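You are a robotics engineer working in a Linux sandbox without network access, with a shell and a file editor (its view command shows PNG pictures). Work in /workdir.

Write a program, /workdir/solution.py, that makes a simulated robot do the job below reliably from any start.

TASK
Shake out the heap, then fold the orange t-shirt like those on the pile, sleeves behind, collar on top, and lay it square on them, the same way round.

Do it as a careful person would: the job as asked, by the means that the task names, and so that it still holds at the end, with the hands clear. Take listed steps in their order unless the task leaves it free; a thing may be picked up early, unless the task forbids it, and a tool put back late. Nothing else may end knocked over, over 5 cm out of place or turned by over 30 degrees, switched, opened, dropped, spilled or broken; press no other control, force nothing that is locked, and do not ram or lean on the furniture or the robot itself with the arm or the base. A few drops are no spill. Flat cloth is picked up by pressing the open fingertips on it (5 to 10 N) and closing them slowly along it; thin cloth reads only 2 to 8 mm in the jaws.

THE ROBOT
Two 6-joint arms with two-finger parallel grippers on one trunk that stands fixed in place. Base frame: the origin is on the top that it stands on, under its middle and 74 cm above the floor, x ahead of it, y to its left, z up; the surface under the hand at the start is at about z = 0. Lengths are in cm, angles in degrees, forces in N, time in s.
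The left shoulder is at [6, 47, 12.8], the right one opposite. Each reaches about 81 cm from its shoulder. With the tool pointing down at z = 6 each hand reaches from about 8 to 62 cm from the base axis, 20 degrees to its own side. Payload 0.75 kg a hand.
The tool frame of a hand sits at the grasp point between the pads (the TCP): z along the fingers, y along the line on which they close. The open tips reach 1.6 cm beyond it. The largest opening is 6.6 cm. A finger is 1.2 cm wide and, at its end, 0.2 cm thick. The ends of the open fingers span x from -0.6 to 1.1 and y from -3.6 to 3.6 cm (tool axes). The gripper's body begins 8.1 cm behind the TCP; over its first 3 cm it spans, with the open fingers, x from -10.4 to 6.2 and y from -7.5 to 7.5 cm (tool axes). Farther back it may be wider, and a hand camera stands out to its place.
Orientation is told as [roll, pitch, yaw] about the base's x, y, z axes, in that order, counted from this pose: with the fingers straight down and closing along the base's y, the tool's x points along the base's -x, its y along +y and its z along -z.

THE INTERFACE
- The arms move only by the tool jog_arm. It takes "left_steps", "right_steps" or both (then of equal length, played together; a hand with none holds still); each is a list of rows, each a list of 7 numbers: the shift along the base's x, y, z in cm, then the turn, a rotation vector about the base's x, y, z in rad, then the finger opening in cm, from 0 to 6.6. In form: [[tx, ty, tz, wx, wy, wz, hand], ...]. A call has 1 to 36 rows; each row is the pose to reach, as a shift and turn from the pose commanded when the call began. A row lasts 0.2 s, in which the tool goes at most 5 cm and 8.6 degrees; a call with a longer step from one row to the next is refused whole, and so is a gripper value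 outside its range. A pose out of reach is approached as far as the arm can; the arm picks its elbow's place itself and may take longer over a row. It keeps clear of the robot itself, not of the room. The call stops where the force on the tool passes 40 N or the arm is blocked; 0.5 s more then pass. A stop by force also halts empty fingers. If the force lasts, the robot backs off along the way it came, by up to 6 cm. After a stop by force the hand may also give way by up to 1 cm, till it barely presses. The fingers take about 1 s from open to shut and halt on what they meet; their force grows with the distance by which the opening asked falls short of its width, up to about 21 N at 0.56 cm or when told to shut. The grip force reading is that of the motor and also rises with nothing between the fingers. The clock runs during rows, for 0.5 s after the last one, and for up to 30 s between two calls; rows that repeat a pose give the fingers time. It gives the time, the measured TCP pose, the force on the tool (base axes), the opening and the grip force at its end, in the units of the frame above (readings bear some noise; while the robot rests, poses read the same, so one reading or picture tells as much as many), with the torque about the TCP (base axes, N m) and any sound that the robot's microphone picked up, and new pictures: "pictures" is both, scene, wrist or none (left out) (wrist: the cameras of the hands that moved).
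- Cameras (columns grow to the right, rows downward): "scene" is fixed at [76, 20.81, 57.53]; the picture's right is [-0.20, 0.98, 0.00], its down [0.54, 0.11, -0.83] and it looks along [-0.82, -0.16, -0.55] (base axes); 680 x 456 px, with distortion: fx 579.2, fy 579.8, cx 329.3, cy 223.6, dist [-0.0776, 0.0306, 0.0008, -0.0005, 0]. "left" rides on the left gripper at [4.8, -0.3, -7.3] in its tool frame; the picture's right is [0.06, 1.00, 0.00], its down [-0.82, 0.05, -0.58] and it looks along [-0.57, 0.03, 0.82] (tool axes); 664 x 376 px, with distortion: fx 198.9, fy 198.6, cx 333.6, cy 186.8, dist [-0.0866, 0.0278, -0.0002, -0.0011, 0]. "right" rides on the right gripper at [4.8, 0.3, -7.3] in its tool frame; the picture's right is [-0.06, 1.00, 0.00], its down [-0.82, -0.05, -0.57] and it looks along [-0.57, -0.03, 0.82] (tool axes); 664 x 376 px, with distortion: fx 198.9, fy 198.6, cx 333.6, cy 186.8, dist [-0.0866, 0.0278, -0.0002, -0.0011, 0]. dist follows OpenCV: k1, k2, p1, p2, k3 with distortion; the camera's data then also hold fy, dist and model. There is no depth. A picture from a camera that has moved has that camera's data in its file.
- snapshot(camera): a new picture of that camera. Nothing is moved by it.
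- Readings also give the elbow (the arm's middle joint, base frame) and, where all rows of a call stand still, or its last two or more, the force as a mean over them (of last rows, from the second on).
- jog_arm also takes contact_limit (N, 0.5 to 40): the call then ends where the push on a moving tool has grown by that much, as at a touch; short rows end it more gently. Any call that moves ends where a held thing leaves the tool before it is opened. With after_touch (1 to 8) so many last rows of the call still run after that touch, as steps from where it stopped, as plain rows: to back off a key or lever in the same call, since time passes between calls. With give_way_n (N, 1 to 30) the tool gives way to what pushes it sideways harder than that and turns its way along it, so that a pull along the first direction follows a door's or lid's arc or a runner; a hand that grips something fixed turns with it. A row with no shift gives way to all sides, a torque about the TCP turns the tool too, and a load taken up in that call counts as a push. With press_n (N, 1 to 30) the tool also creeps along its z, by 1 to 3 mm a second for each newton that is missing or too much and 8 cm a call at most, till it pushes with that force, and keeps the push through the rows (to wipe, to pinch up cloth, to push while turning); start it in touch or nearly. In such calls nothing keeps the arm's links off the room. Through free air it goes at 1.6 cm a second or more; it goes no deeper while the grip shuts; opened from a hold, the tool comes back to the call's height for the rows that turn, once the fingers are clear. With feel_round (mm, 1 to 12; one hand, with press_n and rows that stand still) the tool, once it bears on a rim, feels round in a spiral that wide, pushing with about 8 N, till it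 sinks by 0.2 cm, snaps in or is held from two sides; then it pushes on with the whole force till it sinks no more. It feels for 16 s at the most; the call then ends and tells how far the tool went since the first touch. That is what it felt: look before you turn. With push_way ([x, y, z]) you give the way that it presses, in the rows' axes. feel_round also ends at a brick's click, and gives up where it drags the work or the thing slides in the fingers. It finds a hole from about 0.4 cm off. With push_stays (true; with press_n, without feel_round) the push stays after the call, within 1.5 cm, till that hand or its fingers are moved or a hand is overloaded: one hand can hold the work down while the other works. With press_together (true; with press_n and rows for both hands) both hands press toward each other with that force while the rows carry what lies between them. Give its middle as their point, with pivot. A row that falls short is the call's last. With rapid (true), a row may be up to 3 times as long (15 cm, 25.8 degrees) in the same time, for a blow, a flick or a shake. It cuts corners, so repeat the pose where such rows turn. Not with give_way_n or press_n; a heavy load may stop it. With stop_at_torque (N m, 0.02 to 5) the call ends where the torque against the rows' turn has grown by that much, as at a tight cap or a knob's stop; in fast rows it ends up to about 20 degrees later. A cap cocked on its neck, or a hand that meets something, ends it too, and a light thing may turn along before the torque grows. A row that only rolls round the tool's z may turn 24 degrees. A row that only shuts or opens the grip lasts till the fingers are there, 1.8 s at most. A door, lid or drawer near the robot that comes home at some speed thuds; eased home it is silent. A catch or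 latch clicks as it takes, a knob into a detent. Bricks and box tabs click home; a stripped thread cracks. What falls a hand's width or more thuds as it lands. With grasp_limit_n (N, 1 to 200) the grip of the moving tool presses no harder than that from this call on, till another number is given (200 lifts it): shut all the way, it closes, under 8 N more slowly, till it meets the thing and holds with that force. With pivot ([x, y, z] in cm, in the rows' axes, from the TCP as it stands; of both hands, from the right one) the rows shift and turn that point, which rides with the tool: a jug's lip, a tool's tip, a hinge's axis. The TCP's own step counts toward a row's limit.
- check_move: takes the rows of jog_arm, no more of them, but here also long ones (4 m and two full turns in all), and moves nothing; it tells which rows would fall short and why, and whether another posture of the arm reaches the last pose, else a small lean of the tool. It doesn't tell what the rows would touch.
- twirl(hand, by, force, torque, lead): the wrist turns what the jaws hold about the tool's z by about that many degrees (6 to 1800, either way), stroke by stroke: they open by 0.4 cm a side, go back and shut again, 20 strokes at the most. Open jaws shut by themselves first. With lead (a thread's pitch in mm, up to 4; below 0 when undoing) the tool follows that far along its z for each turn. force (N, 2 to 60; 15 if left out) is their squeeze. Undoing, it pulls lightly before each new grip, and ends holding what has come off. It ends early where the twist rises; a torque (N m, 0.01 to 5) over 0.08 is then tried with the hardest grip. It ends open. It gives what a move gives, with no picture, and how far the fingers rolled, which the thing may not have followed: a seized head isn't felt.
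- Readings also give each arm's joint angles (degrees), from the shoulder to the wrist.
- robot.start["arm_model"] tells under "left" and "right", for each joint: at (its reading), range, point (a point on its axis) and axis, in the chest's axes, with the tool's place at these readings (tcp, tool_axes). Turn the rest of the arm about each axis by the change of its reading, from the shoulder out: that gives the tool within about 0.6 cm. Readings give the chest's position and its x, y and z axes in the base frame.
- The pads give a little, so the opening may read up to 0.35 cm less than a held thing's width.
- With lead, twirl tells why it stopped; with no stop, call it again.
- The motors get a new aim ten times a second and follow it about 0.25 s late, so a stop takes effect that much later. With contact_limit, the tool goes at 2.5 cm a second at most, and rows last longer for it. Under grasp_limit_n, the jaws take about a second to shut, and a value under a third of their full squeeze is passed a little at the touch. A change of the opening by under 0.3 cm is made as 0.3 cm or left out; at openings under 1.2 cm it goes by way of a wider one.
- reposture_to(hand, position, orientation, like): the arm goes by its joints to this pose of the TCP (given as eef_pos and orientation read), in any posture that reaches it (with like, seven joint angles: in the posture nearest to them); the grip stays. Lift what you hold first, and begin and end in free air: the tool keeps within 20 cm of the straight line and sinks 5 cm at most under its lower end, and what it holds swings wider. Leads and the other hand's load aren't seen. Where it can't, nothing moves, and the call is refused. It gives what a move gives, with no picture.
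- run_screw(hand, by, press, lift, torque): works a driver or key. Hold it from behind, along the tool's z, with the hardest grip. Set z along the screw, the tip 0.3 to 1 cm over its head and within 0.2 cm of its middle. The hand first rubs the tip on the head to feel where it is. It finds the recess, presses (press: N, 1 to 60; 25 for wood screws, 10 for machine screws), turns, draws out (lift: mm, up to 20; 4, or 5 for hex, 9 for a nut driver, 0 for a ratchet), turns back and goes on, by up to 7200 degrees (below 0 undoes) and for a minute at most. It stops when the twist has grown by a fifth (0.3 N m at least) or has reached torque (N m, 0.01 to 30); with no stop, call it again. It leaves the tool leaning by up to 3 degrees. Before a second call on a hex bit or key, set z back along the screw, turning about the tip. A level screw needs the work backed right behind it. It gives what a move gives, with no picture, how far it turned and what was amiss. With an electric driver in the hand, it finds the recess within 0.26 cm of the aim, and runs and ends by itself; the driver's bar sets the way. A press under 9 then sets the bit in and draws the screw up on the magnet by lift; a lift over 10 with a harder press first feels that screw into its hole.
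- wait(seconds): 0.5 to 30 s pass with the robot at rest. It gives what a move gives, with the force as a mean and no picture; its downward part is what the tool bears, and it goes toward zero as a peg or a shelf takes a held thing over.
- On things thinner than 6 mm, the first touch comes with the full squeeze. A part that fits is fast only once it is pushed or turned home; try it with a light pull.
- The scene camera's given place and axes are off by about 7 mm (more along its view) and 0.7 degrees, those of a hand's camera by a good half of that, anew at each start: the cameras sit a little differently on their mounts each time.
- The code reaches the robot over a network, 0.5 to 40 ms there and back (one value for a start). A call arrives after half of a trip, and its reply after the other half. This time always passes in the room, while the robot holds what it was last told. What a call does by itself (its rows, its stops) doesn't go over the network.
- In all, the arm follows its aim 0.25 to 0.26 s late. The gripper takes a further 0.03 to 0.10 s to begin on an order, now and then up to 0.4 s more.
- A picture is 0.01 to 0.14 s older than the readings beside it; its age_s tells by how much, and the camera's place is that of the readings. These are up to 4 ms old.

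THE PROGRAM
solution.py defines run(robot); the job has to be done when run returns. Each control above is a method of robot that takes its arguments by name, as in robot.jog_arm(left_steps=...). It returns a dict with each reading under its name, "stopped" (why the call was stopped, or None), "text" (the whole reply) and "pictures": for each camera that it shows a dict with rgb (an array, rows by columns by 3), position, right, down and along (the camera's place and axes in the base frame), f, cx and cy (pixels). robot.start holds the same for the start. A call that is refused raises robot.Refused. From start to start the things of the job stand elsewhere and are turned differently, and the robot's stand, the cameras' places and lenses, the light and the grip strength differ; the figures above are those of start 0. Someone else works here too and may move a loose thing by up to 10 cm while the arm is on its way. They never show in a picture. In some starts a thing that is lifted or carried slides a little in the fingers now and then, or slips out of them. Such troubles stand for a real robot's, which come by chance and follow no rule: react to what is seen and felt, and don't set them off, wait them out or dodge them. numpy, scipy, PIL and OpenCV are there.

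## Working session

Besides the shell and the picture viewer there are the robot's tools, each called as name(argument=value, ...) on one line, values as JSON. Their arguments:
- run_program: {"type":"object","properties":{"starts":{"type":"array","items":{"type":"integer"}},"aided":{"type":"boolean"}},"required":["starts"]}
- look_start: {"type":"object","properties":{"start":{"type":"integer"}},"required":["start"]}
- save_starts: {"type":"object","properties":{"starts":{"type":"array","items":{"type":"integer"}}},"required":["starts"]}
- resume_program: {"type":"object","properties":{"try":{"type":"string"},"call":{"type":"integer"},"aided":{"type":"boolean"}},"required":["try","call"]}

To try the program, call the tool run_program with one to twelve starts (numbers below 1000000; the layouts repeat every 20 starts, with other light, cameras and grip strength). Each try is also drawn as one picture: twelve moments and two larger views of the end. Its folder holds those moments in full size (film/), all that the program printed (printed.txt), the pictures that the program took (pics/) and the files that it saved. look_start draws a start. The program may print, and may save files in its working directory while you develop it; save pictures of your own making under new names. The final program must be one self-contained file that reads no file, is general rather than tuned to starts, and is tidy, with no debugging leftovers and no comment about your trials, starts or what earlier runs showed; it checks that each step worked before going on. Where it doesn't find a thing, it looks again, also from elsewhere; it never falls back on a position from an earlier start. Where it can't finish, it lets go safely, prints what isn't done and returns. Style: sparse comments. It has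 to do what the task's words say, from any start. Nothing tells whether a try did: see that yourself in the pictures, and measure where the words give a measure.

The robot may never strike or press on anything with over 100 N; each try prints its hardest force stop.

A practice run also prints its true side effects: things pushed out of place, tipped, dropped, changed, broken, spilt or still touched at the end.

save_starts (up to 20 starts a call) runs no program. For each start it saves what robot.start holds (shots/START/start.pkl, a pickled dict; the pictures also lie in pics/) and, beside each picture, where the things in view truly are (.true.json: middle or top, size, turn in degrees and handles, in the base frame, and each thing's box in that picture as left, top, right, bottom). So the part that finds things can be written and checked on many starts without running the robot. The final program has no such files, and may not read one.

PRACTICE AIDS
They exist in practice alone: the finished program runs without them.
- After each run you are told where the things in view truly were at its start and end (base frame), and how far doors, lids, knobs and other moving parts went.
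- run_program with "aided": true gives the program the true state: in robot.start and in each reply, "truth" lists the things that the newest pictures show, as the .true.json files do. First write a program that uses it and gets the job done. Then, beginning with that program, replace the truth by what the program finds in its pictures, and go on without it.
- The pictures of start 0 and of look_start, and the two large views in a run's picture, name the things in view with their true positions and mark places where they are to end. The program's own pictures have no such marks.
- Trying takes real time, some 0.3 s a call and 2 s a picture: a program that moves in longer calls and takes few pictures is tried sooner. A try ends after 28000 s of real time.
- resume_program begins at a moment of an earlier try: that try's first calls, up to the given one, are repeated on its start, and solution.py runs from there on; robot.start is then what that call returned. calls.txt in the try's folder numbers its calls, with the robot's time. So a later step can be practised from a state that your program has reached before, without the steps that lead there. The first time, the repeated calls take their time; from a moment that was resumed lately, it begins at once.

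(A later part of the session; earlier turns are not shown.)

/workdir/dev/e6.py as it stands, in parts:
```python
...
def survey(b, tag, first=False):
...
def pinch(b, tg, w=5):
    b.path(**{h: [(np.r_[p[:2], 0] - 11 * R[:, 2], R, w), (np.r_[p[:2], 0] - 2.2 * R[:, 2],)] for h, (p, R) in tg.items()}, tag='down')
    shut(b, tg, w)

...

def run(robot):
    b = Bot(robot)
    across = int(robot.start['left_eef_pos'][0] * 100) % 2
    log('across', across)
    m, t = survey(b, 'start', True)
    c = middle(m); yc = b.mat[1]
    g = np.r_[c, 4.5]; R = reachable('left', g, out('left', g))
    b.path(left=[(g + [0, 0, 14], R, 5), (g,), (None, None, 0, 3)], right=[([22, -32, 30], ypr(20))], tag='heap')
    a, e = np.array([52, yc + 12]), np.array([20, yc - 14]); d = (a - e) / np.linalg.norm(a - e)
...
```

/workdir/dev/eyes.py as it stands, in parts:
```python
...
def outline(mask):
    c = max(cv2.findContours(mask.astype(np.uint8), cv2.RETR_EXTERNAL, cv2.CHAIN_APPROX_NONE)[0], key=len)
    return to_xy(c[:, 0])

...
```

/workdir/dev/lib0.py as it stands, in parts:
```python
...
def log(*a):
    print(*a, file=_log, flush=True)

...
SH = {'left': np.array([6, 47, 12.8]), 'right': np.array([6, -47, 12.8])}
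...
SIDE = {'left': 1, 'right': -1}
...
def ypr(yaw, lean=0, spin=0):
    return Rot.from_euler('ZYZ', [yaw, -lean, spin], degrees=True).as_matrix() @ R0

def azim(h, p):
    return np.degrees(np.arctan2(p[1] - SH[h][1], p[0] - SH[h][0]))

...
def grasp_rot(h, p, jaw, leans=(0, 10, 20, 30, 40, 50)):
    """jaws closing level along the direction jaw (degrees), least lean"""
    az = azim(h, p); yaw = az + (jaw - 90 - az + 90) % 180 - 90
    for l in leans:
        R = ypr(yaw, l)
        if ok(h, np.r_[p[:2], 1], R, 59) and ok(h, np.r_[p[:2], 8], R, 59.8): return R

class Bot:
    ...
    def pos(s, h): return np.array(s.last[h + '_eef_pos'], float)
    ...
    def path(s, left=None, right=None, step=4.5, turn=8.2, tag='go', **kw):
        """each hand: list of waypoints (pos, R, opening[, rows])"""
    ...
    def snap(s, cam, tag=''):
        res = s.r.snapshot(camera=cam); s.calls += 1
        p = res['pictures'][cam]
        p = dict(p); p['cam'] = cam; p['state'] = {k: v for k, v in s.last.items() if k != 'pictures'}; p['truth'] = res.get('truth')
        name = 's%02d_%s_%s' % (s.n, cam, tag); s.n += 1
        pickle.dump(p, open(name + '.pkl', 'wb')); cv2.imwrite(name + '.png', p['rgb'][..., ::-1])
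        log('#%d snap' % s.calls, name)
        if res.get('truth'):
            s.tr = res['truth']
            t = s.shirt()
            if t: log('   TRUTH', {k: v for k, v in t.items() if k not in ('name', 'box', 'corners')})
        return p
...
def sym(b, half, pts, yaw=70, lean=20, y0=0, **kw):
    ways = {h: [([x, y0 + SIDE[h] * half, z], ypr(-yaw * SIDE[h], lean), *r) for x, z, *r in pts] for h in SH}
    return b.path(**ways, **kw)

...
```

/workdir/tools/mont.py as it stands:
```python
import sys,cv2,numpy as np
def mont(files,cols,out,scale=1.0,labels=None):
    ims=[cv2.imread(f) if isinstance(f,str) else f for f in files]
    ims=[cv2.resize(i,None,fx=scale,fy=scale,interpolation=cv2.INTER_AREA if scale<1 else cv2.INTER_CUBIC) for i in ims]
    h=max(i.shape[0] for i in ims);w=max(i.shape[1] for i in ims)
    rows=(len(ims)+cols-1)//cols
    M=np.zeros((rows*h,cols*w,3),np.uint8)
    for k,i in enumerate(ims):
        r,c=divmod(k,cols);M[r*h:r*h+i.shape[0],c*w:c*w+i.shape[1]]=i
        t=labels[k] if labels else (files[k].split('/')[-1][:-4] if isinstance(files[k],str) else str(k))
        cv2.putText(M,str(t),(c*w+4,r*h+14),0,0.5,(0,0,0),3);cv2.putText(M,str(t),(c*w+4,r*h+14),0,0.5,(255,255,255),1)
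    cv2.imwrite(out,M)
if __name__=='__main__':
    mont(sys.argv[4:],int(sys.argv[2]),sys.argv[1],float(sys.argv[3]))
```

View /workdir/v/a.png

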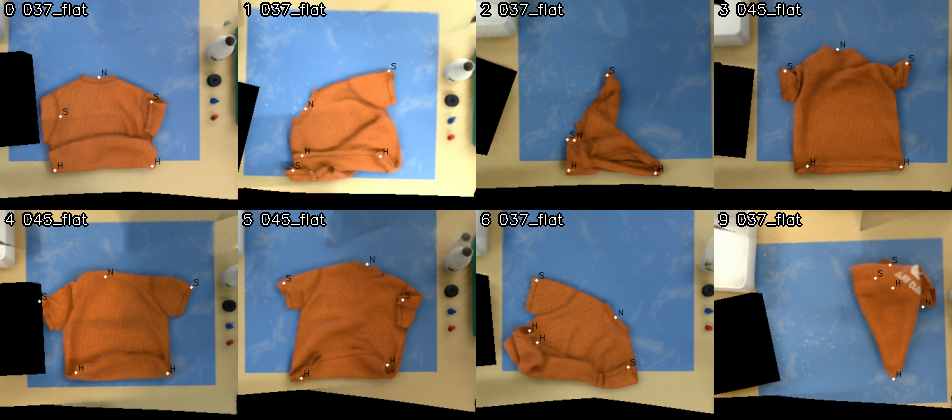

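View /workdir/start0/pics/000_scene.png

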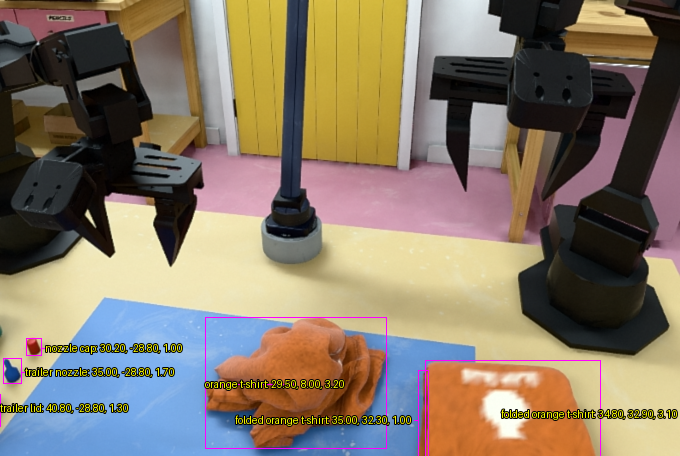

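```bash
cd /workdir && python - <<'E'
import sys,pickle,glob,cv2,numpy as np
sys.path[:0]=['tools']
from mont import mont
ims=[]
for f in ['runs/008_start3/o045_flat.png','runs/008_start4/o045_flat.png','runs/008_start3/o035_sleeves.png','runs/008_start4/o035_sleeves.png','runs/008_start5/o035_sleeves.png','runs/008_start0/o027_band2.png']:
    im=cv2.imread(f)
    if im is None: print(f, glob.glob(f[:-18]+'*png')); continue
    ims.append(im[60:320,170:480])
mont(ims,3,'v/a.png',1.5)
p=pickle.load(open('runs/008_start3/p003_left_start.pkl','rb')); q=pickle.load(open('runs/008_start3/p004_left_start.pkl','rb'))
s=pickle.load(open('runs/008_start3/s00_scene_up.pkl','rb'))
mont([p['rgb'][...,::-1].copy(),q['rgb'][...,::-1].copy(),s['rgb'][...,::-1].copy(),cv2.imread('runs/008_start4/s00_scene_up.png')],2,'v/b.png',1)
print(p['truth'])
E
```

```text
runs/008_start0/o027_band2.png []
[{'name': 'orange t-shirt', 'centre': [28.8, -0.8, 3.2], 'corners': [[38.6, -4.1, 1.2], [29.6, 8.6, 1.2], [19.2, 4.2, 3.3], [30.4, -13.7, 1.1]], 'top_z': 10.2, 'own_corners': [[29.7, 2.5, 0.1], [31.0, -3.3, 0.2], [30.9, -12.8, 0.1], [23.6, 3.8, 0.1]], 'lies_open': 0.19, 'neck': [29.8, -2.5, 5.5]}, {'name': 'folded orange t-shirt', 'centre': [32.7, 32.8, 3.1], 'size': [18.9, 22.9, 2.1], 'yaw': -96.0, 'tilt': 0, 'foot_top_z': [2.1, 4.2]}, {'name': 'folded orange t-shirt', 'centre': [32.5, 31.4, 1.0], 'size': [18.9, 22.9, 2.1], 'yaw': -99.0, 'tilt': 0, 'foot_top_z': [-0.2, 2.2]}, {'name': 'shirt basket', 'centre': [61.6, 35.9, 3.0], 'size': [27.0, 22.0, 6.0], 'yaw': -87.0, 'tilt': 0, 'foot_top_z': [0.0, 6.0]}, {'name': 'slip trailer bottle', 'centre': [48.5, -38.8, 4.2], 'size': [5.2, 5.2, 8.4], 'yaw': -90.0, 'tilt': 0, 'foot_top_z': [0.0, 8.4]}, {'name': 'trailer lid', 'centre': [40.8, -38.8, 1.3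], 'size': [3.5, 3.5, 2.5], 'yaw': -90.0, 'tilt': 0, 'foot_top_z': [0.0, 2.5]}, {'name': 'trailer nozzle', 'centre': [35.0, -38.8, 1.7], 'size': [1.8, 1.8, 3.4], 'yaw': -90.0, 'tilt': 0, 'foot_top_z': [0.0, 3.4]}, {'name': 'nozzle cap', 'centre': [30.2, -38.8, 1.0], 'size': [1.5, 1.5, 2.0], 'yaw': -90.0, 'tilt': 0, 'foot_top_z': [0.0, 2.0]}][ WARN:0@0.036] global loadsave.cpp:275 findDecoder imread_('runs/008_start0/o027_band2.png'): can't open/read file: check file path/integrity
```

View /workdir/v/a.png

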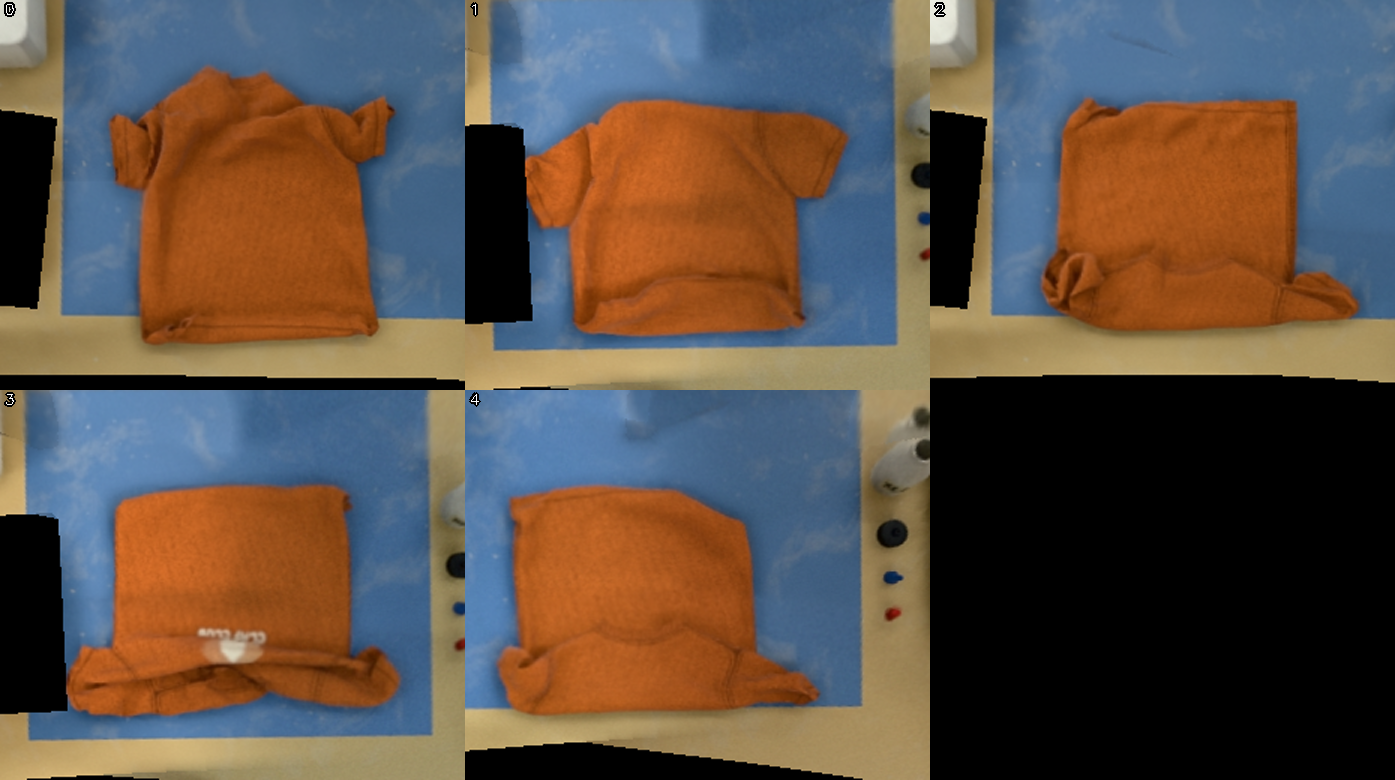

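View /workdir/v/b.png

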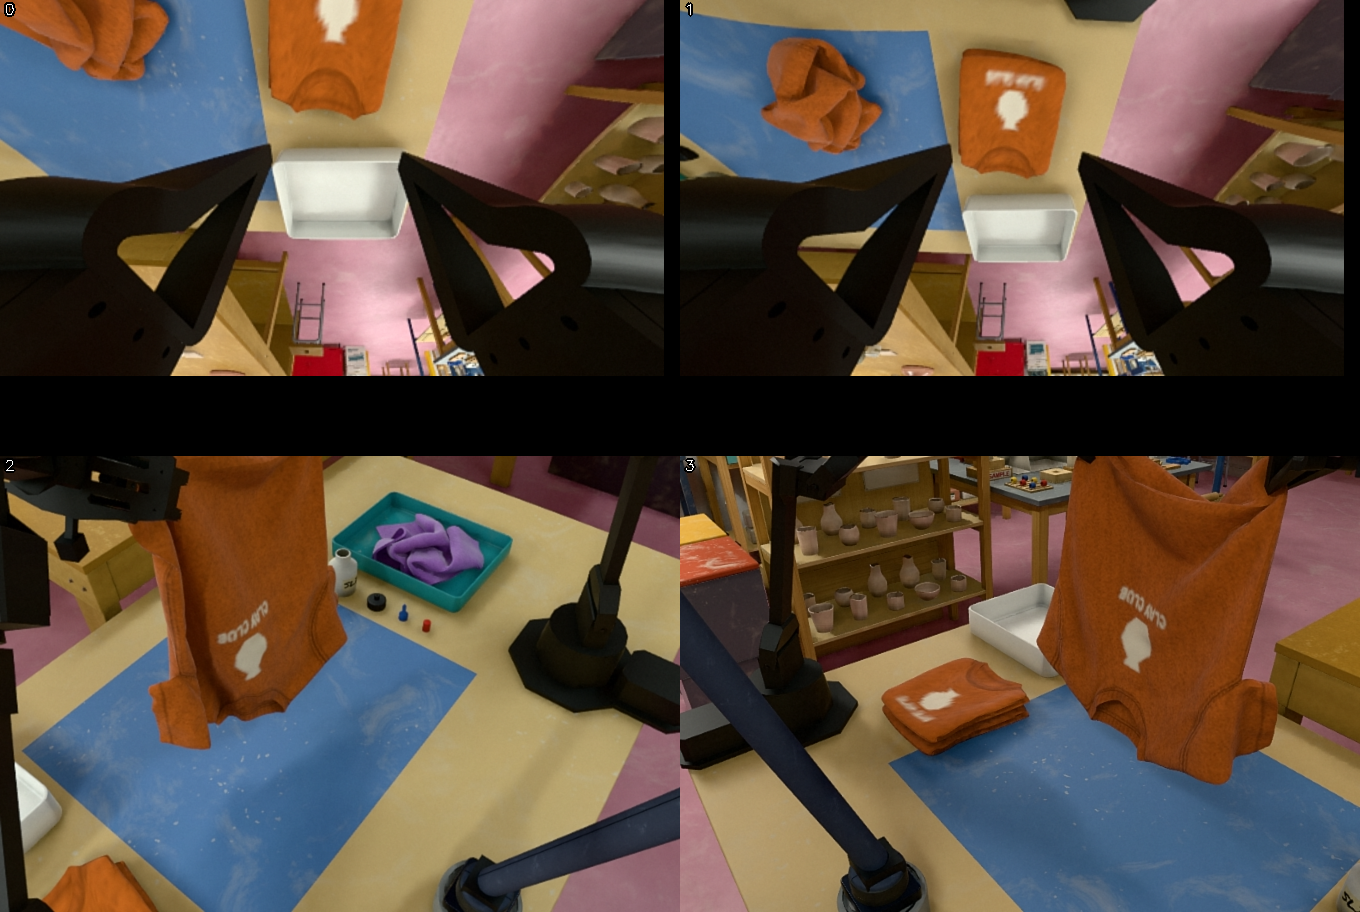

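```bash
cd /workdir && python - <<'E'
s=open('dev/e6.py').read()
s=s[:s.index('def run(robot)')]
open('dev/com.py','w').write(s)
E
cat > dev/e7.py <<'E'
def edge_grasp(h, q, jaw):
    for dev in (0, 15, -15, 30, -30, 45, -45, 60, -60, 90):
        R = grasp_rot(h, q, jaw + dev, (0, 10, 20))
        if R is not None: return np.r_[q, 0], R
    return np.r_[q, 0], grasp_rot(h, q, azim(h, q) + 90)

def run(robot):
    b = Bot(robot)
    m, t = survey(b, 'a', True)
    o = outline(m); neck = np.array(t['neck'][:2]); yc = -3
    tg = {}
    for h in SH:
        y = neck[1] + SIDE[h] * 11
        x = o[abs(o[:, 1] - y) < 0.3, 0].max()
        tg[h] = edge_grasp(h, np.array([x - 1.3, y]), 0)
    log(tg)
    pinch(b, tg)
    b.snap('scene', 'pinch')
    b.path(**{h: [(b.pos(h) + [0, 0, 8],)] for h in SH})
    sym(b, 11.8, [(34, 44)], y0=yc, lean=35, yaw=75)
    sym(b, 11.8, [(34, 36), (34, 36), (34, 44), (34, 44)] * 2, y0=yc, step=14, rapid=True, lean=35, yaw=75)
    b.snap('scene', 'up')
    sym(b, 11.8, [(14, 42)], y0=yc, lean=30, yaw=90)
    b.snap('scene', 'back')
    way = {h: [([x, yc + SIDE[h] * 11.8, z], ypr(-yaw * SIDE[h], l)) for x, z, yaw, l in ((20, 36, 90, 25), (30, 27, 85, 15), (45, 10, 80, 10), (55, 3, 75, 20))] for h in SH}
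    b.path(**way, step=3.5)
    b.snap('scene', 'down')
    b.path(**{h: [(None, None, 2.5, 2), (b.pos(h) + [3, 0, 2],), (b.pos(h) + [0, 0, 14],)] for h in SH}, tag='release')
    m, t = survey(b, 'flat')
E
cat dev/lib0.py dev/vis.py dev/eyes.py dev/com.py dev/e7.py > solution.py
```

```text
(no output)
```

resume_program(try="008_start3", call=45, aided=true)

```text
start 3: the program ran to its end; ended at 182 s after 18 calls; force stops 0; side effects: none; picture: runs/009_start3/film.png
truly, at the start (base frame, cm): orange t-shirt middle [28.8, -0.8, 3.2], its own corners (two of the hem, then the upper outer ends) [[29.7, 2.5, 0.1], [31.0, -3.3, 0.2], [30.9, -12.8, 0.1], [23.6, 3.8, 0.1]], the middle of its top edge [29.8, -2.5, 5.5], 19% lying open; folded orange t-shirt middle [32.7, 32.8, 3.1], turned -96.0 degrees; folded orange t-shirt middle [32.5, 31.4, 1.0], turned -99.0 degrees; nozzle cap middle [30.2, -38.8, 1.0], turned -90.0 degrees; trailer nozzle middle [35.0, -38.8, 1.7], turned -90.0 degrees; trailer lid middle [40.8, -38.8, 1.3], turned -90.0 degrees; slip trailer bottle middle [48.5, -38.8, 4.2], turned -90.0 degrees; shirt basket middle [61.6, 35.9, 3.0], turned -87.0 degrees
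truly, at the end (base frame, cm): orange t-shirt middle [43.5, -4.9, 0.9], its own corners (two of the hem, then the upper outer ends) [[24.4, -21.7, 1.0], [23.8, 6.6, 0.2], [52.9, 12.9, 0.8], [48.7, -19.2, 0.3]], the middle of its top edge [53.5, -1.3, 0.2], 72% lying open; slip trailer bottle middle [48.5, -38.8, 4.2], turned -90.0 degrees; trailer lid middle [40.8, -38.8, 1.3], turned -90.0 degrees; trailer nozzle middle [35.0, -38.8, 1.7], turned -90.0 degrees; nozzle cap middle [30.2, -38.8, 1.0], turned -90.0 degrees; folded orange t-shirt middle [32.7, 32.8, 3.1], turned -96.0 degrees; folded orange t-shirt middle [32.5, 31.4, 1.0], turned -99.0 degrees; purple towel middle [40.4, -55.8, 2.4], its own corners [[32.3, -57.5, 0.7], [42.9, -48.2, 0.8], [54.0, -58.1, 0.7], [34.3, -66.0, 1.0]], 30% lying open
```

```bash
cd /workdir && cat > tools/last.sh <<'E'
#!/bin/bash
cd /workdir; d=$(ls -dt runs/* | head -1); echo $d $(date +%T); [ -z "$Q" ] && grep -v 'snap\|look\]' $d/log.txt | uniq | cut -c1-${W:-200}; tail -1 $d/calls.txt
python3 - $d <<'P'
import sys,glob,cv2,os
sys.path[:0]=['tools']
from mont import mont
d=sys.argv[1]; fs=sorted(glob.glob(d+'/s[0-9]*.png')+glob.glob(d+'/o[0-9]*.png'),key=os.path.getmtime)
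fs=sorted(fs,key=lambda f:int(os.path.basename(f)[1:4]))
ims=[]
for f in fs:
    im=cv2.imread(f)
    ims.append(cv2.resize(im[30:340,40:500],None,fx=1.47,fy=1.47) if os.path.basename(f)[0]=='o' else im)
mont(ims,int(os.environ.get('C',3)),'v/a.png',float(os.environ.get('S',.7)),[os.path.basename(f)[:-4] for f in fs])
P
E
sed -i "s/name = 's%02d_%s_%s' % (s.n, cam, tag)/name = 's%03d_%s_%s' % (s.calls, cam, tag)/" dev/lib0.py
cd runs/009_start3; for f in s0*; do mv $f s0${f:1}; done; cd ../..; tools/last.sh
```

```text
runs/009_start3 10:48:12
mat [ 4.17951116e+01 -7.56969325e+00  4.78784441e+01  5.49009692e+01
 -1.15471626e-02]
SURVEY a area 1053.2800000000002 {'top_z': 4.3, 'own_corners': [[16.4, -21.6, 2.7], [16.5, 5.3, 2.4], [43.8, 11.8, 1.3], [46.0, -23.1, 0.1]], 'lies_open': 0.71, 'neck': [50.0, -3.3, 0.2]}
{'left': (array([44.3,  7.7,  0. ]), array([[-2.22044605e-16,  1.00000000e+00,  0.00000000e+00],
       [ 1.00000000e+00,  2.22044605e-16,  0.00000000e+00],
       [ 0.00000000e+00,  0.00000000e+00, -1.00000000e+00]])), 'right': (array([ 44.7, -14.3,   0. ]), array([[-2.22044605e-16, -1.00000000e+00,  0.00000000e+00],
       [-1.00000000e+00,  2.22044605e-16,  0.00000000e+00],
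       [ 0.00000000e+00,  0.00000000e+00, -1.00000000e+00]]))}
#5 [down] t=149.5 real=13  l [44.19, 8.33, 2.34] [-0.5, 0.1, -89.3] F[1.5, 0.6, 1.7] w 4.95/0.0 | r [45.13, -14.75, 2.79] [1.2, -0.5, 89.5] F[1.4, -0.9, 2.9] w 4.95/0.1
#6 [pinch] t=158.2 real=53  l [44.22, 8.13, 2.0] [-0.1, -0.4, -89.5] F[2.9, -1.0, 7.7] w 0.79/2.7 | r [45.11, -14.64, 1.95] [0.9, -0.4, 89.8] F[-0.3, -0.5, 8.3] w 0.35/22.3
   TRUTH {'centre': [34.6, -5.3, 0.8], 'top_z': 3.8, 'own_corners': [[18.0, -21.9, 2.7], [18.0, 5.1, 2.4], [45.4, 11.5, 1.3], [45.7, -24.1, 0.1]], 'lies_open': 0.7, 'neck': [50.3, -2.9, 0.2]}
#8 [go] t=159.7 real=60  l [44.11, 8.38, 7.84] [-1.7, 1.4, -89.7] F[-0.5, 1.2, -2.2] w 0.29/16.2 | r [44.87, -14.92, 7.72] [2.8, 1.1, 89.7] F[2.3, 1.0, -3.7] w 0.33/21.8
#9 [go] t=162.0 real=68  l [35.02, 7.84, 42.96] [1.6, -33.7, -75.8] F[2.7, -3.3, 1.0] w 0.29/16.8 | r [34.3, -14.12, 45.77] [-2.4, -35.8, 75.6] F[-5.2, -3.9, -7.7] w 0.33/22.2
      > left hand out of reach, approached as far as the arm can: row 9 (row 9: the arm is stretched; short by 2.2 cm and 3.0 degrees)
#10 [go] t=165.5 real=77  l [33.76, 9.4, 44.29] [1.3, -36.8, -75.9] F[-6.0, 5.3, -9.6] w 0.29/16.2 | r [33.82, -14.67, 44.03] [0.4, -35.2, 75.1] F[-5.2, -3.2, -7.5] w 0.33/22.3
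   TRUTH {'centre': [33.9, -4.4, 31.0], 'top_z': 46.0, 'own_corners': [[29.2, -16.6, 11.9], [32.4, 7.4, 11.3], [32.3, 11.4, 41.3], [36.4, -17.8, 34.3]], 'lies_open': 0.18, 'neck': [39.3, -2.5, 38.0]}
#12 [go] t=167.1 real=83  l [14.17, 8.13, 42.2] [-0.2, -29.9, -89.9] F[2.9, -6.2, 5.3] w 0.29/17.2 | r [14.27, -14.49, 42.02] [0.1, -29.8, 89.6] F[1.2, 4.8, 4.7] w 0.33/22.3
   TRUTH {'centre': [13.0, -5.2, 28.8], 'top_z': 43.9, 'own_corners': [[7.7, -18.1, 10.4], [9.4, 6.4, 9.3], [12.9, 10.5, 39.6], [17.2, -17.8, 32.4]], 'lies_open': 0.21, 'neck': [17.9, -3.2, 34.2]}
#14 [go] t=171.2 real=96  l [54.04, 9.89, 2.76] [-0.4, -19.7, -75.0] F[-8.5, 5.3, 2.1] w 0.31/16.8 | r [54.27, -15.47, 2.7] [0.7, -19.8, 75.4] F[-7.4, -2.9, 1.5] w 0.33/22.0
   TRUTH {'centre': [43.0, -4.9, 1.0], 'top_z': 4.4, 'own_corners': [[23.8, -21.5, 0.9], [23.6, 6.8, 0.2], [52.2, 12.7, 1.4], [47.9, -19.3, 0.1]], 'lies_open': 0.7, 'neck': [53.5, -1.5, 0.2]}
#16 [release] t=178.1 real=115  l [55.01, 9.53, 15.32] [-0.6, -19.9, -74.8] F[7.6, -4.5, -0.4] w 2.51/0.1 | r [54.97, -15.29, 15.1] [1.6, -19.3, 74.5] F[8.8, 4.9, -0.9] w 2.53/0.0
      > left hand out of reach, approached as far as the arm can: row 10 (row 10: joint 5 at its end (1 is at the shoulder); short by 3.6 cm and 7.0 degrees)
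SURVEY flat area 1082.1600000000003 {'top_z': 4.3, 'own_corners': [[24.4, -21.7, 1.0], [23.8, 6.6, 0.2], [52.9, 12.9, 0.8], [48.7, -19.2, 0.3]], 'lies_open': 0.72, 'neck': [53.5, -1.3, 0.2]}
63 182.2 s jog_arm
```

View /workdir/v/a.png

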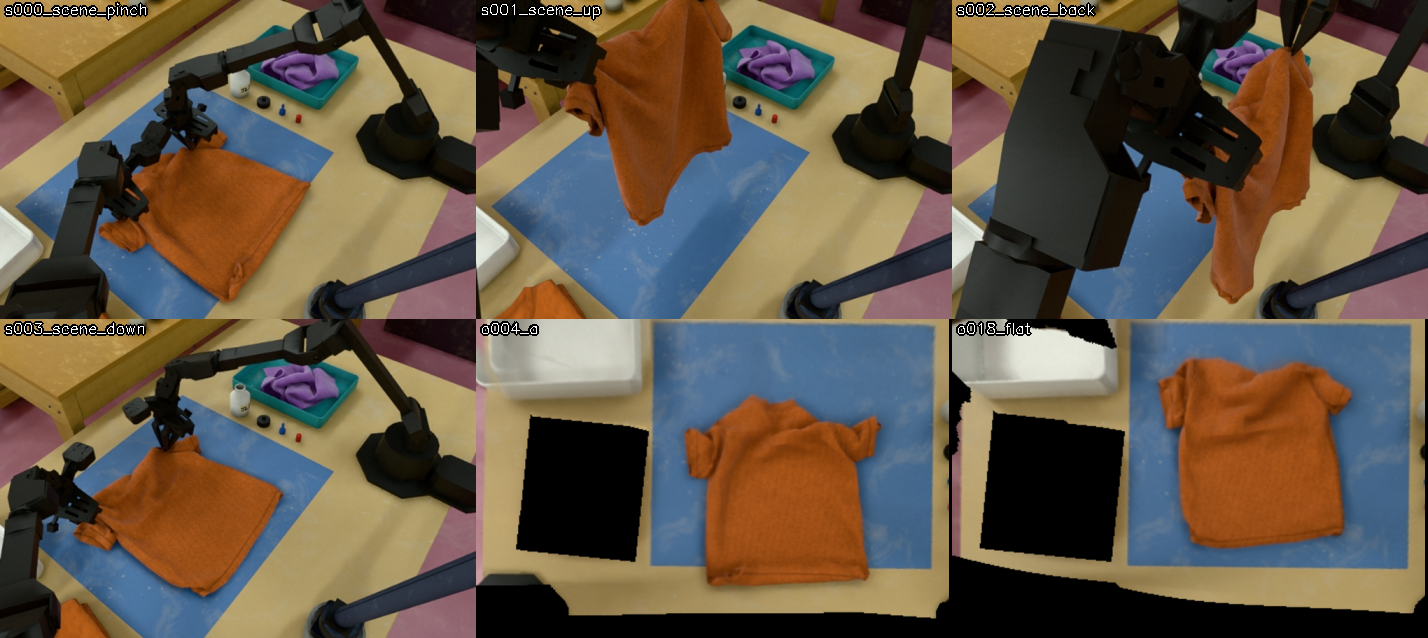

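```bash
cd /workdir && python - <<'E'
import sys,pickle,glob,cv2,numpy as np
sys.path[:0]=['tools']
from mont import mont
d='runs/009_start3/'
a=cv2.imread(d+'s001_scene_up.png')[0:340,90:430]
b=cv2.imread(d+'s003_scene_down.png')[110:450,110:450]
c=cv2.imread(d+'o018_flat.png')[40:260,220:440]
e=cv2.imread(d+'o004_a.png')[80:300,220:440]
mont([cv2.resize(x,(680,680),interpolation=cv2.INTER_CUBIC) for x in (a,b,e,c)],2,'v/a.png',1)
E
```

```text
(no output)
```

View /workdir/v/a.png

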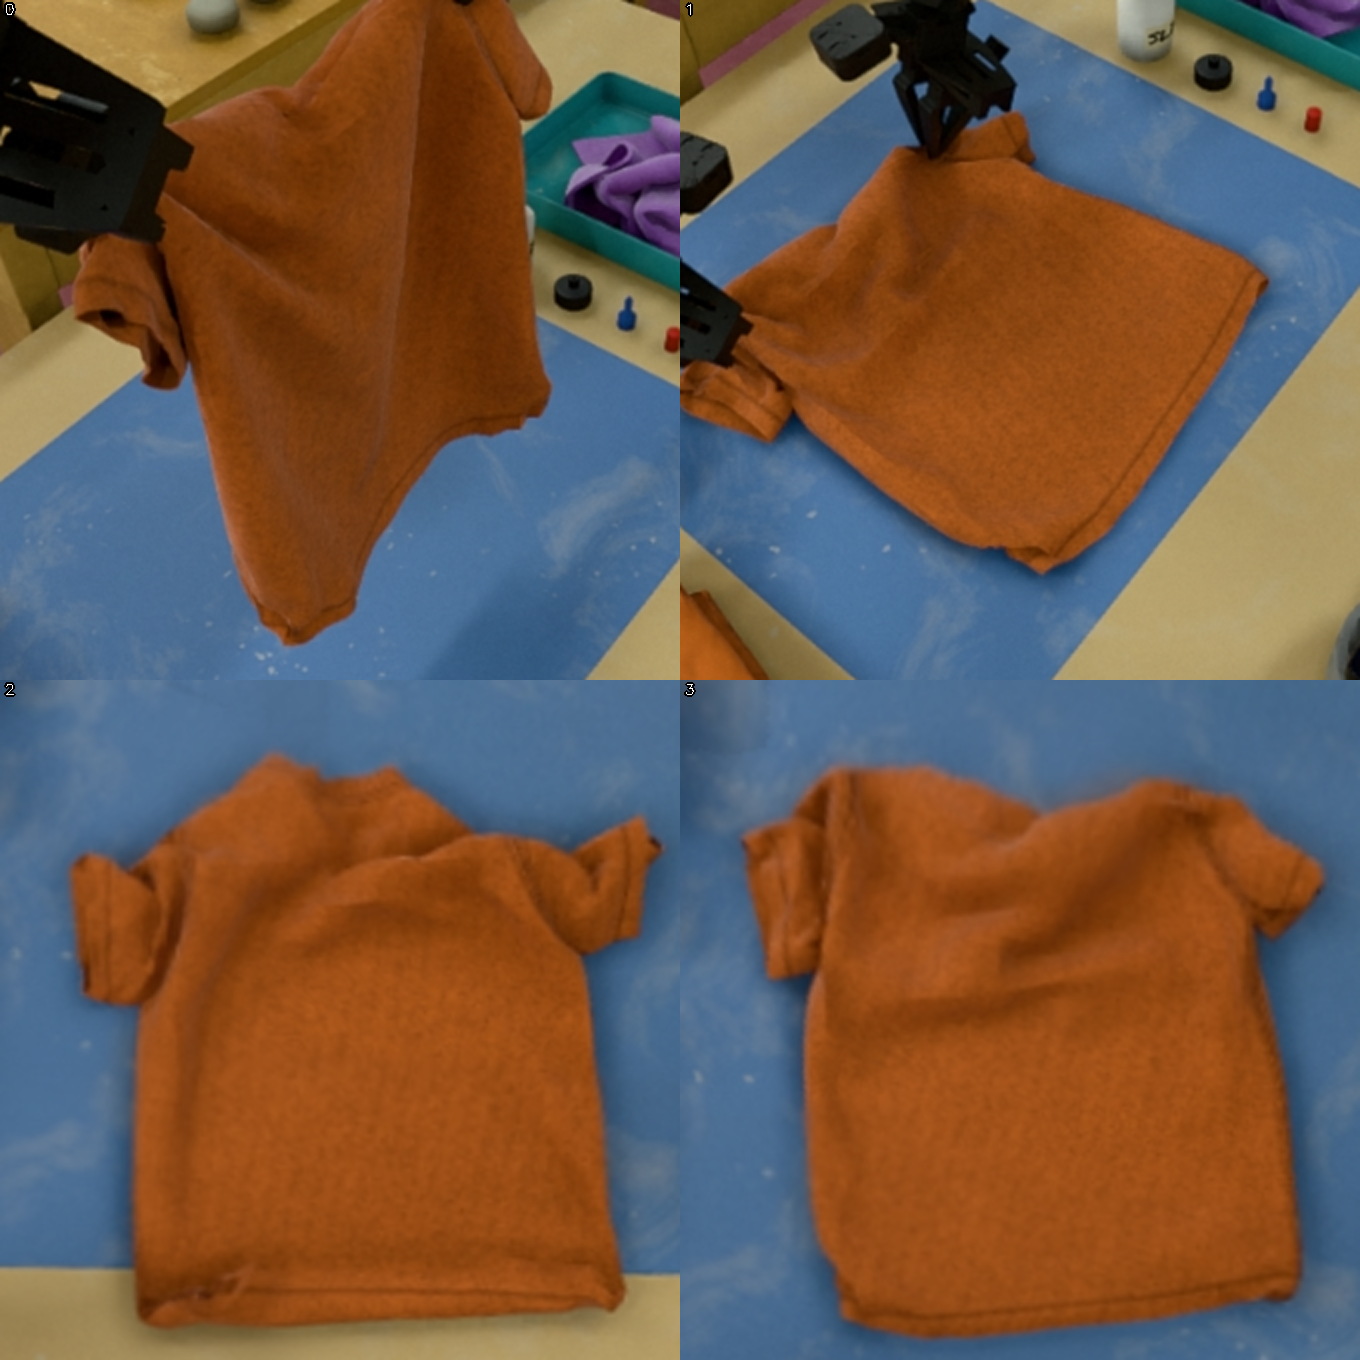

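```bash
cd /workdir && python - <<'E'
s=open('dev/e7.py').read()
open('dev/com.py','a').write(s[:s.index('def run(robot)')])
E
cat > dev/e8.py <<'E'
def run(robot):
    b = Bot(robot)
    m, t = survey(b, 'a', True)
    pinch(b, {'left': edge_grasp('left', np.array([41.5, 10.8]), 90), 'right': edge_grasp('right', np.array([44.0, -22.0]), 100)})
    b.path(left=[([42, 12, 7],), ([46, 16.5, 7],), ([48, 17.5, 3],)], right=[([44, -23, 7],), ([47, -26.5, 7],), ([48, -27.5, 3],)], step=2.5)
    b.snap('scene', 'pull')
    b.path(**{h: [(None, None, 2.5, 2), (b.pos(h) + [0, SIDE[h] * 1.5, 2],), (b.pos(h) + [0, 0, 14],)] for h in SH}, tag='release')
    m, t = survey(b, 'b')
    b.snap('scene', 'b')
E
cat dev/lib0.py dev/vis.py dev/eyes.py dev/com.py dev/e8.py > solution.py
```

```text
(no output)
```

resume_program(try="008_start3", call=45, aided=true)

```text
start 3: the program ran to its end; ended at 171 s after 12 calls; force stops 0; side effects: none; picture: runs/010_start3/film.png
truly, at the start (base frame, cm): orange t-shirt middle [28.8, -0.8, 3.2], its own corners (two of the hem, then the upper outer ends) [[29.7, 2.5, 0.1], [31.0, -3.3, 0.2], [30.9, -12.8, 0.1], [23.6, 3.8, 0.1]], the middle of its top edge [29.8, -2.5, 5.5], 19% lying open; folded orange t-shirt middle [32.7, 32.8, 3.1], turned -96.0 degrees; folded orange t-shirt middle [32.5, 31.4, 1.0], turned -99.0 degrees; nozzle cap middle [30.2, -38.8, 1.0], turned -90.0 degrees; trailer nozzle middle [35.0, -38.8, 1.7], turned -90.0 degrees; trailer lid middle [40.8, -38.8, 1.3], turned -90.0 degrees; slip trailer bottle middle [48.5, -38.8, 4.2], turned -90.0 degrees; shirt basket middle [61.6, 35.9, 3.0], turned -87.0 degrees
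truly, at the end (base frame, cm): orange t-shirt middle [39.4, -3.9, 0.7], its own corners (two of the hem, then the upper outer ends) [[22.1, -20.5, 2.7], [24.2, 6.1, 2.4], [48.3, 19.5, 1.3], [49.1, -25.7, 0.1]], the middle of its top edge [55.4, -1.7, 0.2], 75% lying open; slip trailer bottle middle [48.5, -38.8, 4.2], turned -90.0 degrees; trailer lid middle [40.8, -38.8, 1.3], turned -90.0 degrees; trailer nozzle middle [35.0, -38.8, 1.7], turned -90.0 degrees; nozzle cap middle [30.2, -38.8, 1.0], turned -90.0 degrees; folded orange t-shirt middle [32.7, 32.8, 3.1], turned -96.0 degrees; folded orange t-shirt middle [32.5, 31.4, 1.0], turned -99.0 degrees; purple towel middle [40.4, -55.8, 2.4], its own corners [[32.3, -57.5, 0.7], [42.9, -48.2, 0.8], [54.0, -58.1, 0.7], [34.3, -66.0, 1.0]], 30% lying open; teal tray middle [42.0, -56.5, 2.0], turned 0.0 degrees
```

```bash
cd /workdir && C=2 S=1 tools/last.sh
```

```text
runs/010_start3 10:51:46
mat [ 4.17899608e+01 -7.56267281e+00  4.78643601e+01  5.48859166e+01
 -1.20124969e-02]
SURVEY a area 1053.4000000000003 {'top_z': 4.3, 'own_corners': [[16.4, -21.6, 2.7], [16.5, 5.3, 2.4], [43.8, 11.8, 1.3], [46.0, -23.1, 0.1]], 'lies_open': 0.71, 'neck': [50.0, -3.3, 0.2]}
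#5 [down] t=149.0 real=13  l [41.24, 11.08, 2.55] [0.5, -0.3, -0.1] F[-0.1, -0.7, 2.7] w 4.99/0.1 | r [43.93, -21.89, 2.7] [0.2, -0.1, 10.4] F[0.5, 0.7, 1.4] w 4.99/0.1
#6 [pinch] t=161.9 real=72  l [41.28, 10.78, 1.92] [0.0, -0.8, -0.2] F[1.3, -2.6, 7.4] w 0.62/14.7 | r [44.07, -21.58, 1.9] [0.8, -0.8, 10.5] F[-0.2, 1.6, 7.8] w 0.4/8.8
#7 [go] t=164.0 real=85  l [46.75, 16.4, 2.54] [0.1, 0.3, -1.3] F[-7.0, -0.5, 2.4] w 0.62/14.3 | r [47.43, -26.37, 2.92] [0.9, -0.3, 11.1] F[0.7, 5.6, 2.5] w 0.4/8.1
   TRUTH {'centre': [38.8, -5.5, 0.9], 'top_z': 3.9, 'own_corners': [[21.4, -21.2, 2.8], [24.1, 5.3, 2.4], [48.6, 16.4, 2.1], [48.9, -27.2, 2.0]], 'lies_open': 0.7, 'neck': [52.7, -3.5, 0.3]}
#9 [release] t=167.0 real=97  l [48.02, 17.75, 14.9] [1.4, 1.2, 0.1] F[-0.4, 0.0, -2.4] w 2.53/0.1 | r [48.06, -27.93, 15.2] [0.0, 1.7, 10.2] F[0.7, 0.6, -2.7] w 2.49/0.1
      > left hand out of reach, approached as far as the arm can: row 8 (row 8: joint 5 at its end (1 is at the shoulder); short by 1.2 cm and 0.0 degrees)
SURVEY b area 1094.3600000000001 {'top_z': 3.7, 'own_corners': [[22.1, -20.5, 2.7], [24.2, 6.1, 2.4], [48.3, 19.5, 1.3], [49.1, -25.7, 0.1]], 'lies_open': 0.75, 'neck': [55.4, -1.7, 0.2]}
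   TRUTH {'centre': [39.4, -3.9, 0.7], 'top_z': 3.7, 'own_corners': [[22.1, -20.5, 2.7], [24.2, 6.1, 2.4], [48.3, 19.5, 1.3], [49.1, -25.7, 0.1]], 'lies_open': 0.75, 'neck': [55.4, -1.7, 0.2]}
57 171.0 s snapshot
```

View /workdir/v/a.png

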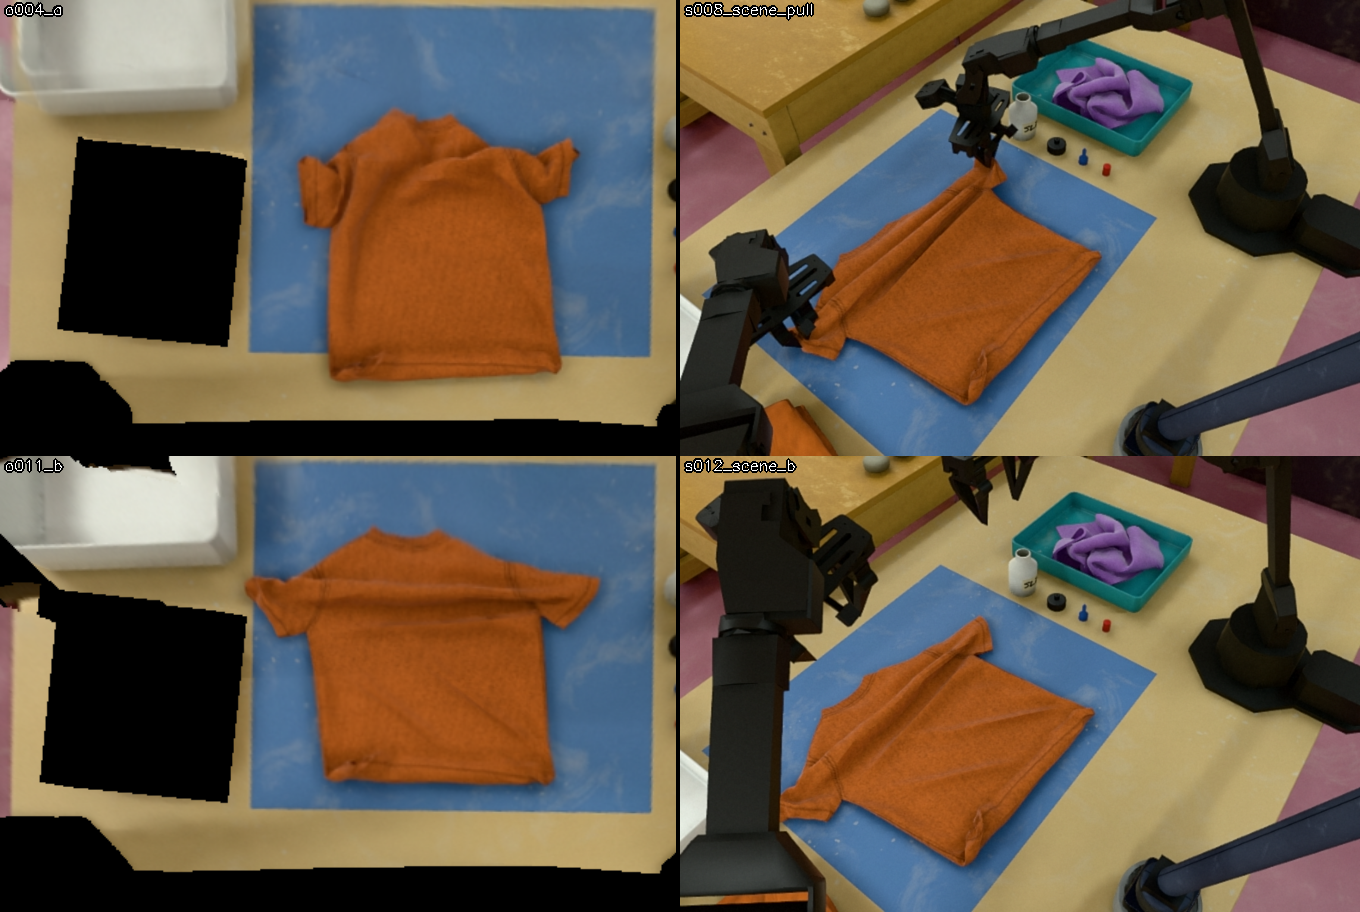

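```bash
cd /workdir && cat > dev/e8.py <<'E'
def run(robot):
    b = Bot(robot)
    b.mat = np.array([41.79, -7.565, 47.87, 54.9, -0.012]); b.pile = dict(centre=np.array([32.7, 32.8]), angle=-6, length=22.9, width=18.9, height=4.2)
    Rl = grasp_rot('left', [59, 0], 90 - 20); Rr = ypr(20)
    b.path(left=[([53.5, -1, 12], Rl, 5), ([53.5, -1, 2.2],)], right=[([27, -7, 14], Rr, 5), ([27, -7, 2.2],)])
    b.path(left=[(None, None, 5, 3), (b.pos('left') + [5, 0, 0],)], right=[(None, None, 5, 3), (b.pos('right') + [-7, 0, 0],)], step=1, press_n=4)
    b.snap('scene', 'pull')
    b.path(**{h: [(b.pos(h) + [0, 0, 14],)] for h in SH}, tag='release')
    m, t = survey(b, 'b')
    b.snap('scene', 'b')
E
cat dev/lib0.py dev/vis.py dev/eyes.py dev/com.py dev/e8.py > solution.py
```

```text
(no output)
```

resume_program(try="010_start3", call=57, aided=true)

```text
start 3: the program ran to its end; ended at 182 s after 7 calls; force stops 0; side effects: none; picture: runs/011_start3/film.png
truly, at the start (base frame, cm): orange t-shirt middle [28.8, -0.8, 3.2], its own corners (two of the hem, then the upper outer ends) [[29.7, 2.5, 0.1], [31.0, -3.3, 0.2], [30.9, -12.8, 0.1], [23.6, 3.8, 0.1]], the middle of its top edge [29.8, -2.5, 5.5], 19% lying open; folded orange t-shirt middle [32.7, 32.8, 3.1], turned -96.0 degrees; folded orange t-shirt middle [32.5, 31.4, 1.0], turned -99.0 degrees; nozzle cap middle [30.2, -38.8, 1.0], turned -90.0 degrees; trailer nozzle middle [35.0, -38.8, 1.7], turned -90.0 degrees; trailer lid middle [40.8, -38.8, 1.3], turned -90.0 degrees; slip trailer bottle middle [48.5, -38.8, 4.2], turned -90.0 degrees; shirt basket middle [61.6, 35.9, 3.0], turned -87.0 degrees
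truly, at the end (base frame, cm): orange t-shirt middle [38.4, -4.5, 0.5], its own corners (two of the hem, then the upper outer ends) [[18.3, -20.6, 1.0], [20.9, 5.0, 2.2], [46.8, 18.0, 1.4], [48.9, -25.3, 0.1]], the middle of its top edge [58.5, -2.7, 0.2], 87% lying open; slip trailer bottle middle [48.5, -38.8, 4.2], turned -90.0 degrees; trailer lid middle [40.8, -38.8, 1.3], turned -90.0 degrees; trailer nozzle middle [35.0, -38.8, 1.7], turned -90.0 degrees; nozzle cap middle [30.2, -38.8, 1.0], turned -90.0 degrees; folded orange t-shirt middle [32.7, 32.8, 3.1], turned -96.0 degrees; folded orange t-shirt middle [32.5, 31.4, 1.0], turned -99.0 degrees; purple towel middle [40.4, -55.8, 2.4], its own corners [[32.3, -57.5, 0.7], [42.9, -48.2, 0.8], [54.0, -58.1, 0.7], [34.3, -66.0, 1.0]], 30% lying open
```

```bash
cd /workdir && C=2 S=1 tools/last.sh
```

```text
runs/011_start3 10:54:58
#1 [go] t=173.4 real=2  l [53.27, -0.73, 2.65] [-0.5, -49.9, -20.5] F[1.1, -1.4, 1.6] w 4.93/0.0 | r [26.77, -6.92, 2.84] [0.0, -0.3, 20.1] F[0.5, 0.8, 2.0] w 4.95/0.0
#2 [go] t=175.9 real=13  l [58.33, -2.1, 1.47] [-0.6, -49.9, -21.7] F[-9.0, 9.0, 3.9] w 4.95/0.2 | r [21.28, -7.06, 1.84] [0.1, -0.9, 18.3] F[6.5, 4.1, 6.8] w 4.91/0.2
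   TRUTH {'centre': [37.9, -4.5, 0.5], 'top_z': 3.5, 'own_corners': [[18.5, -20.9, 2.0], [21.5, 5.8, 2.4], [46.2, 17.8, 1.8], [48.9, -25.3, 0.2]], 'lies_open': 0.83, 'neck': [58.4, -2.8, 0.2]}
#4 [release] t=177.4 real=20  l [59.28, -1.11, 12.82] [1.1, -47.9, -22.0] F[1.9, -2.7, -2.7] w 4.93/0.0 | r [20.02, -6.84, 14.57] [-1.4, 0.5, 20.0] F[0.0, 0.2, -3.4] w 4.95/0.0
      > left hand out of reach, approached as far as the arm can: row 10 (row 10: joint 5 at its end (1 is at the shoulder); short by 1.0 cm and 1.0 degrees)
SURVEY b area 1285.4400000000003 {'top_z': 2.8, 'own_corners': [[18.3, -20.6, 1.0], [20.9, 5.0, 2.2], [46.8, 18.0, 1.4], [48.9, -25.3, 0.1]], 'lies_open': 0.87, 'neck': [58.5, -2.7, 0.2]}
   TRUTH {'centre': [38.4, -4.5, 0.5], 'top_z': 2.8, 'own_corners': [[18.3, -20.6, 1.0], [20.9, 5.0, 2.2], [46.8, 18.0, 1.4], [48.9, -25.3, 0.1]], 'lies_open': 0.87, 'neck': [58.5, -2.7, 0.2]}
64 182.1 s snapshot
```

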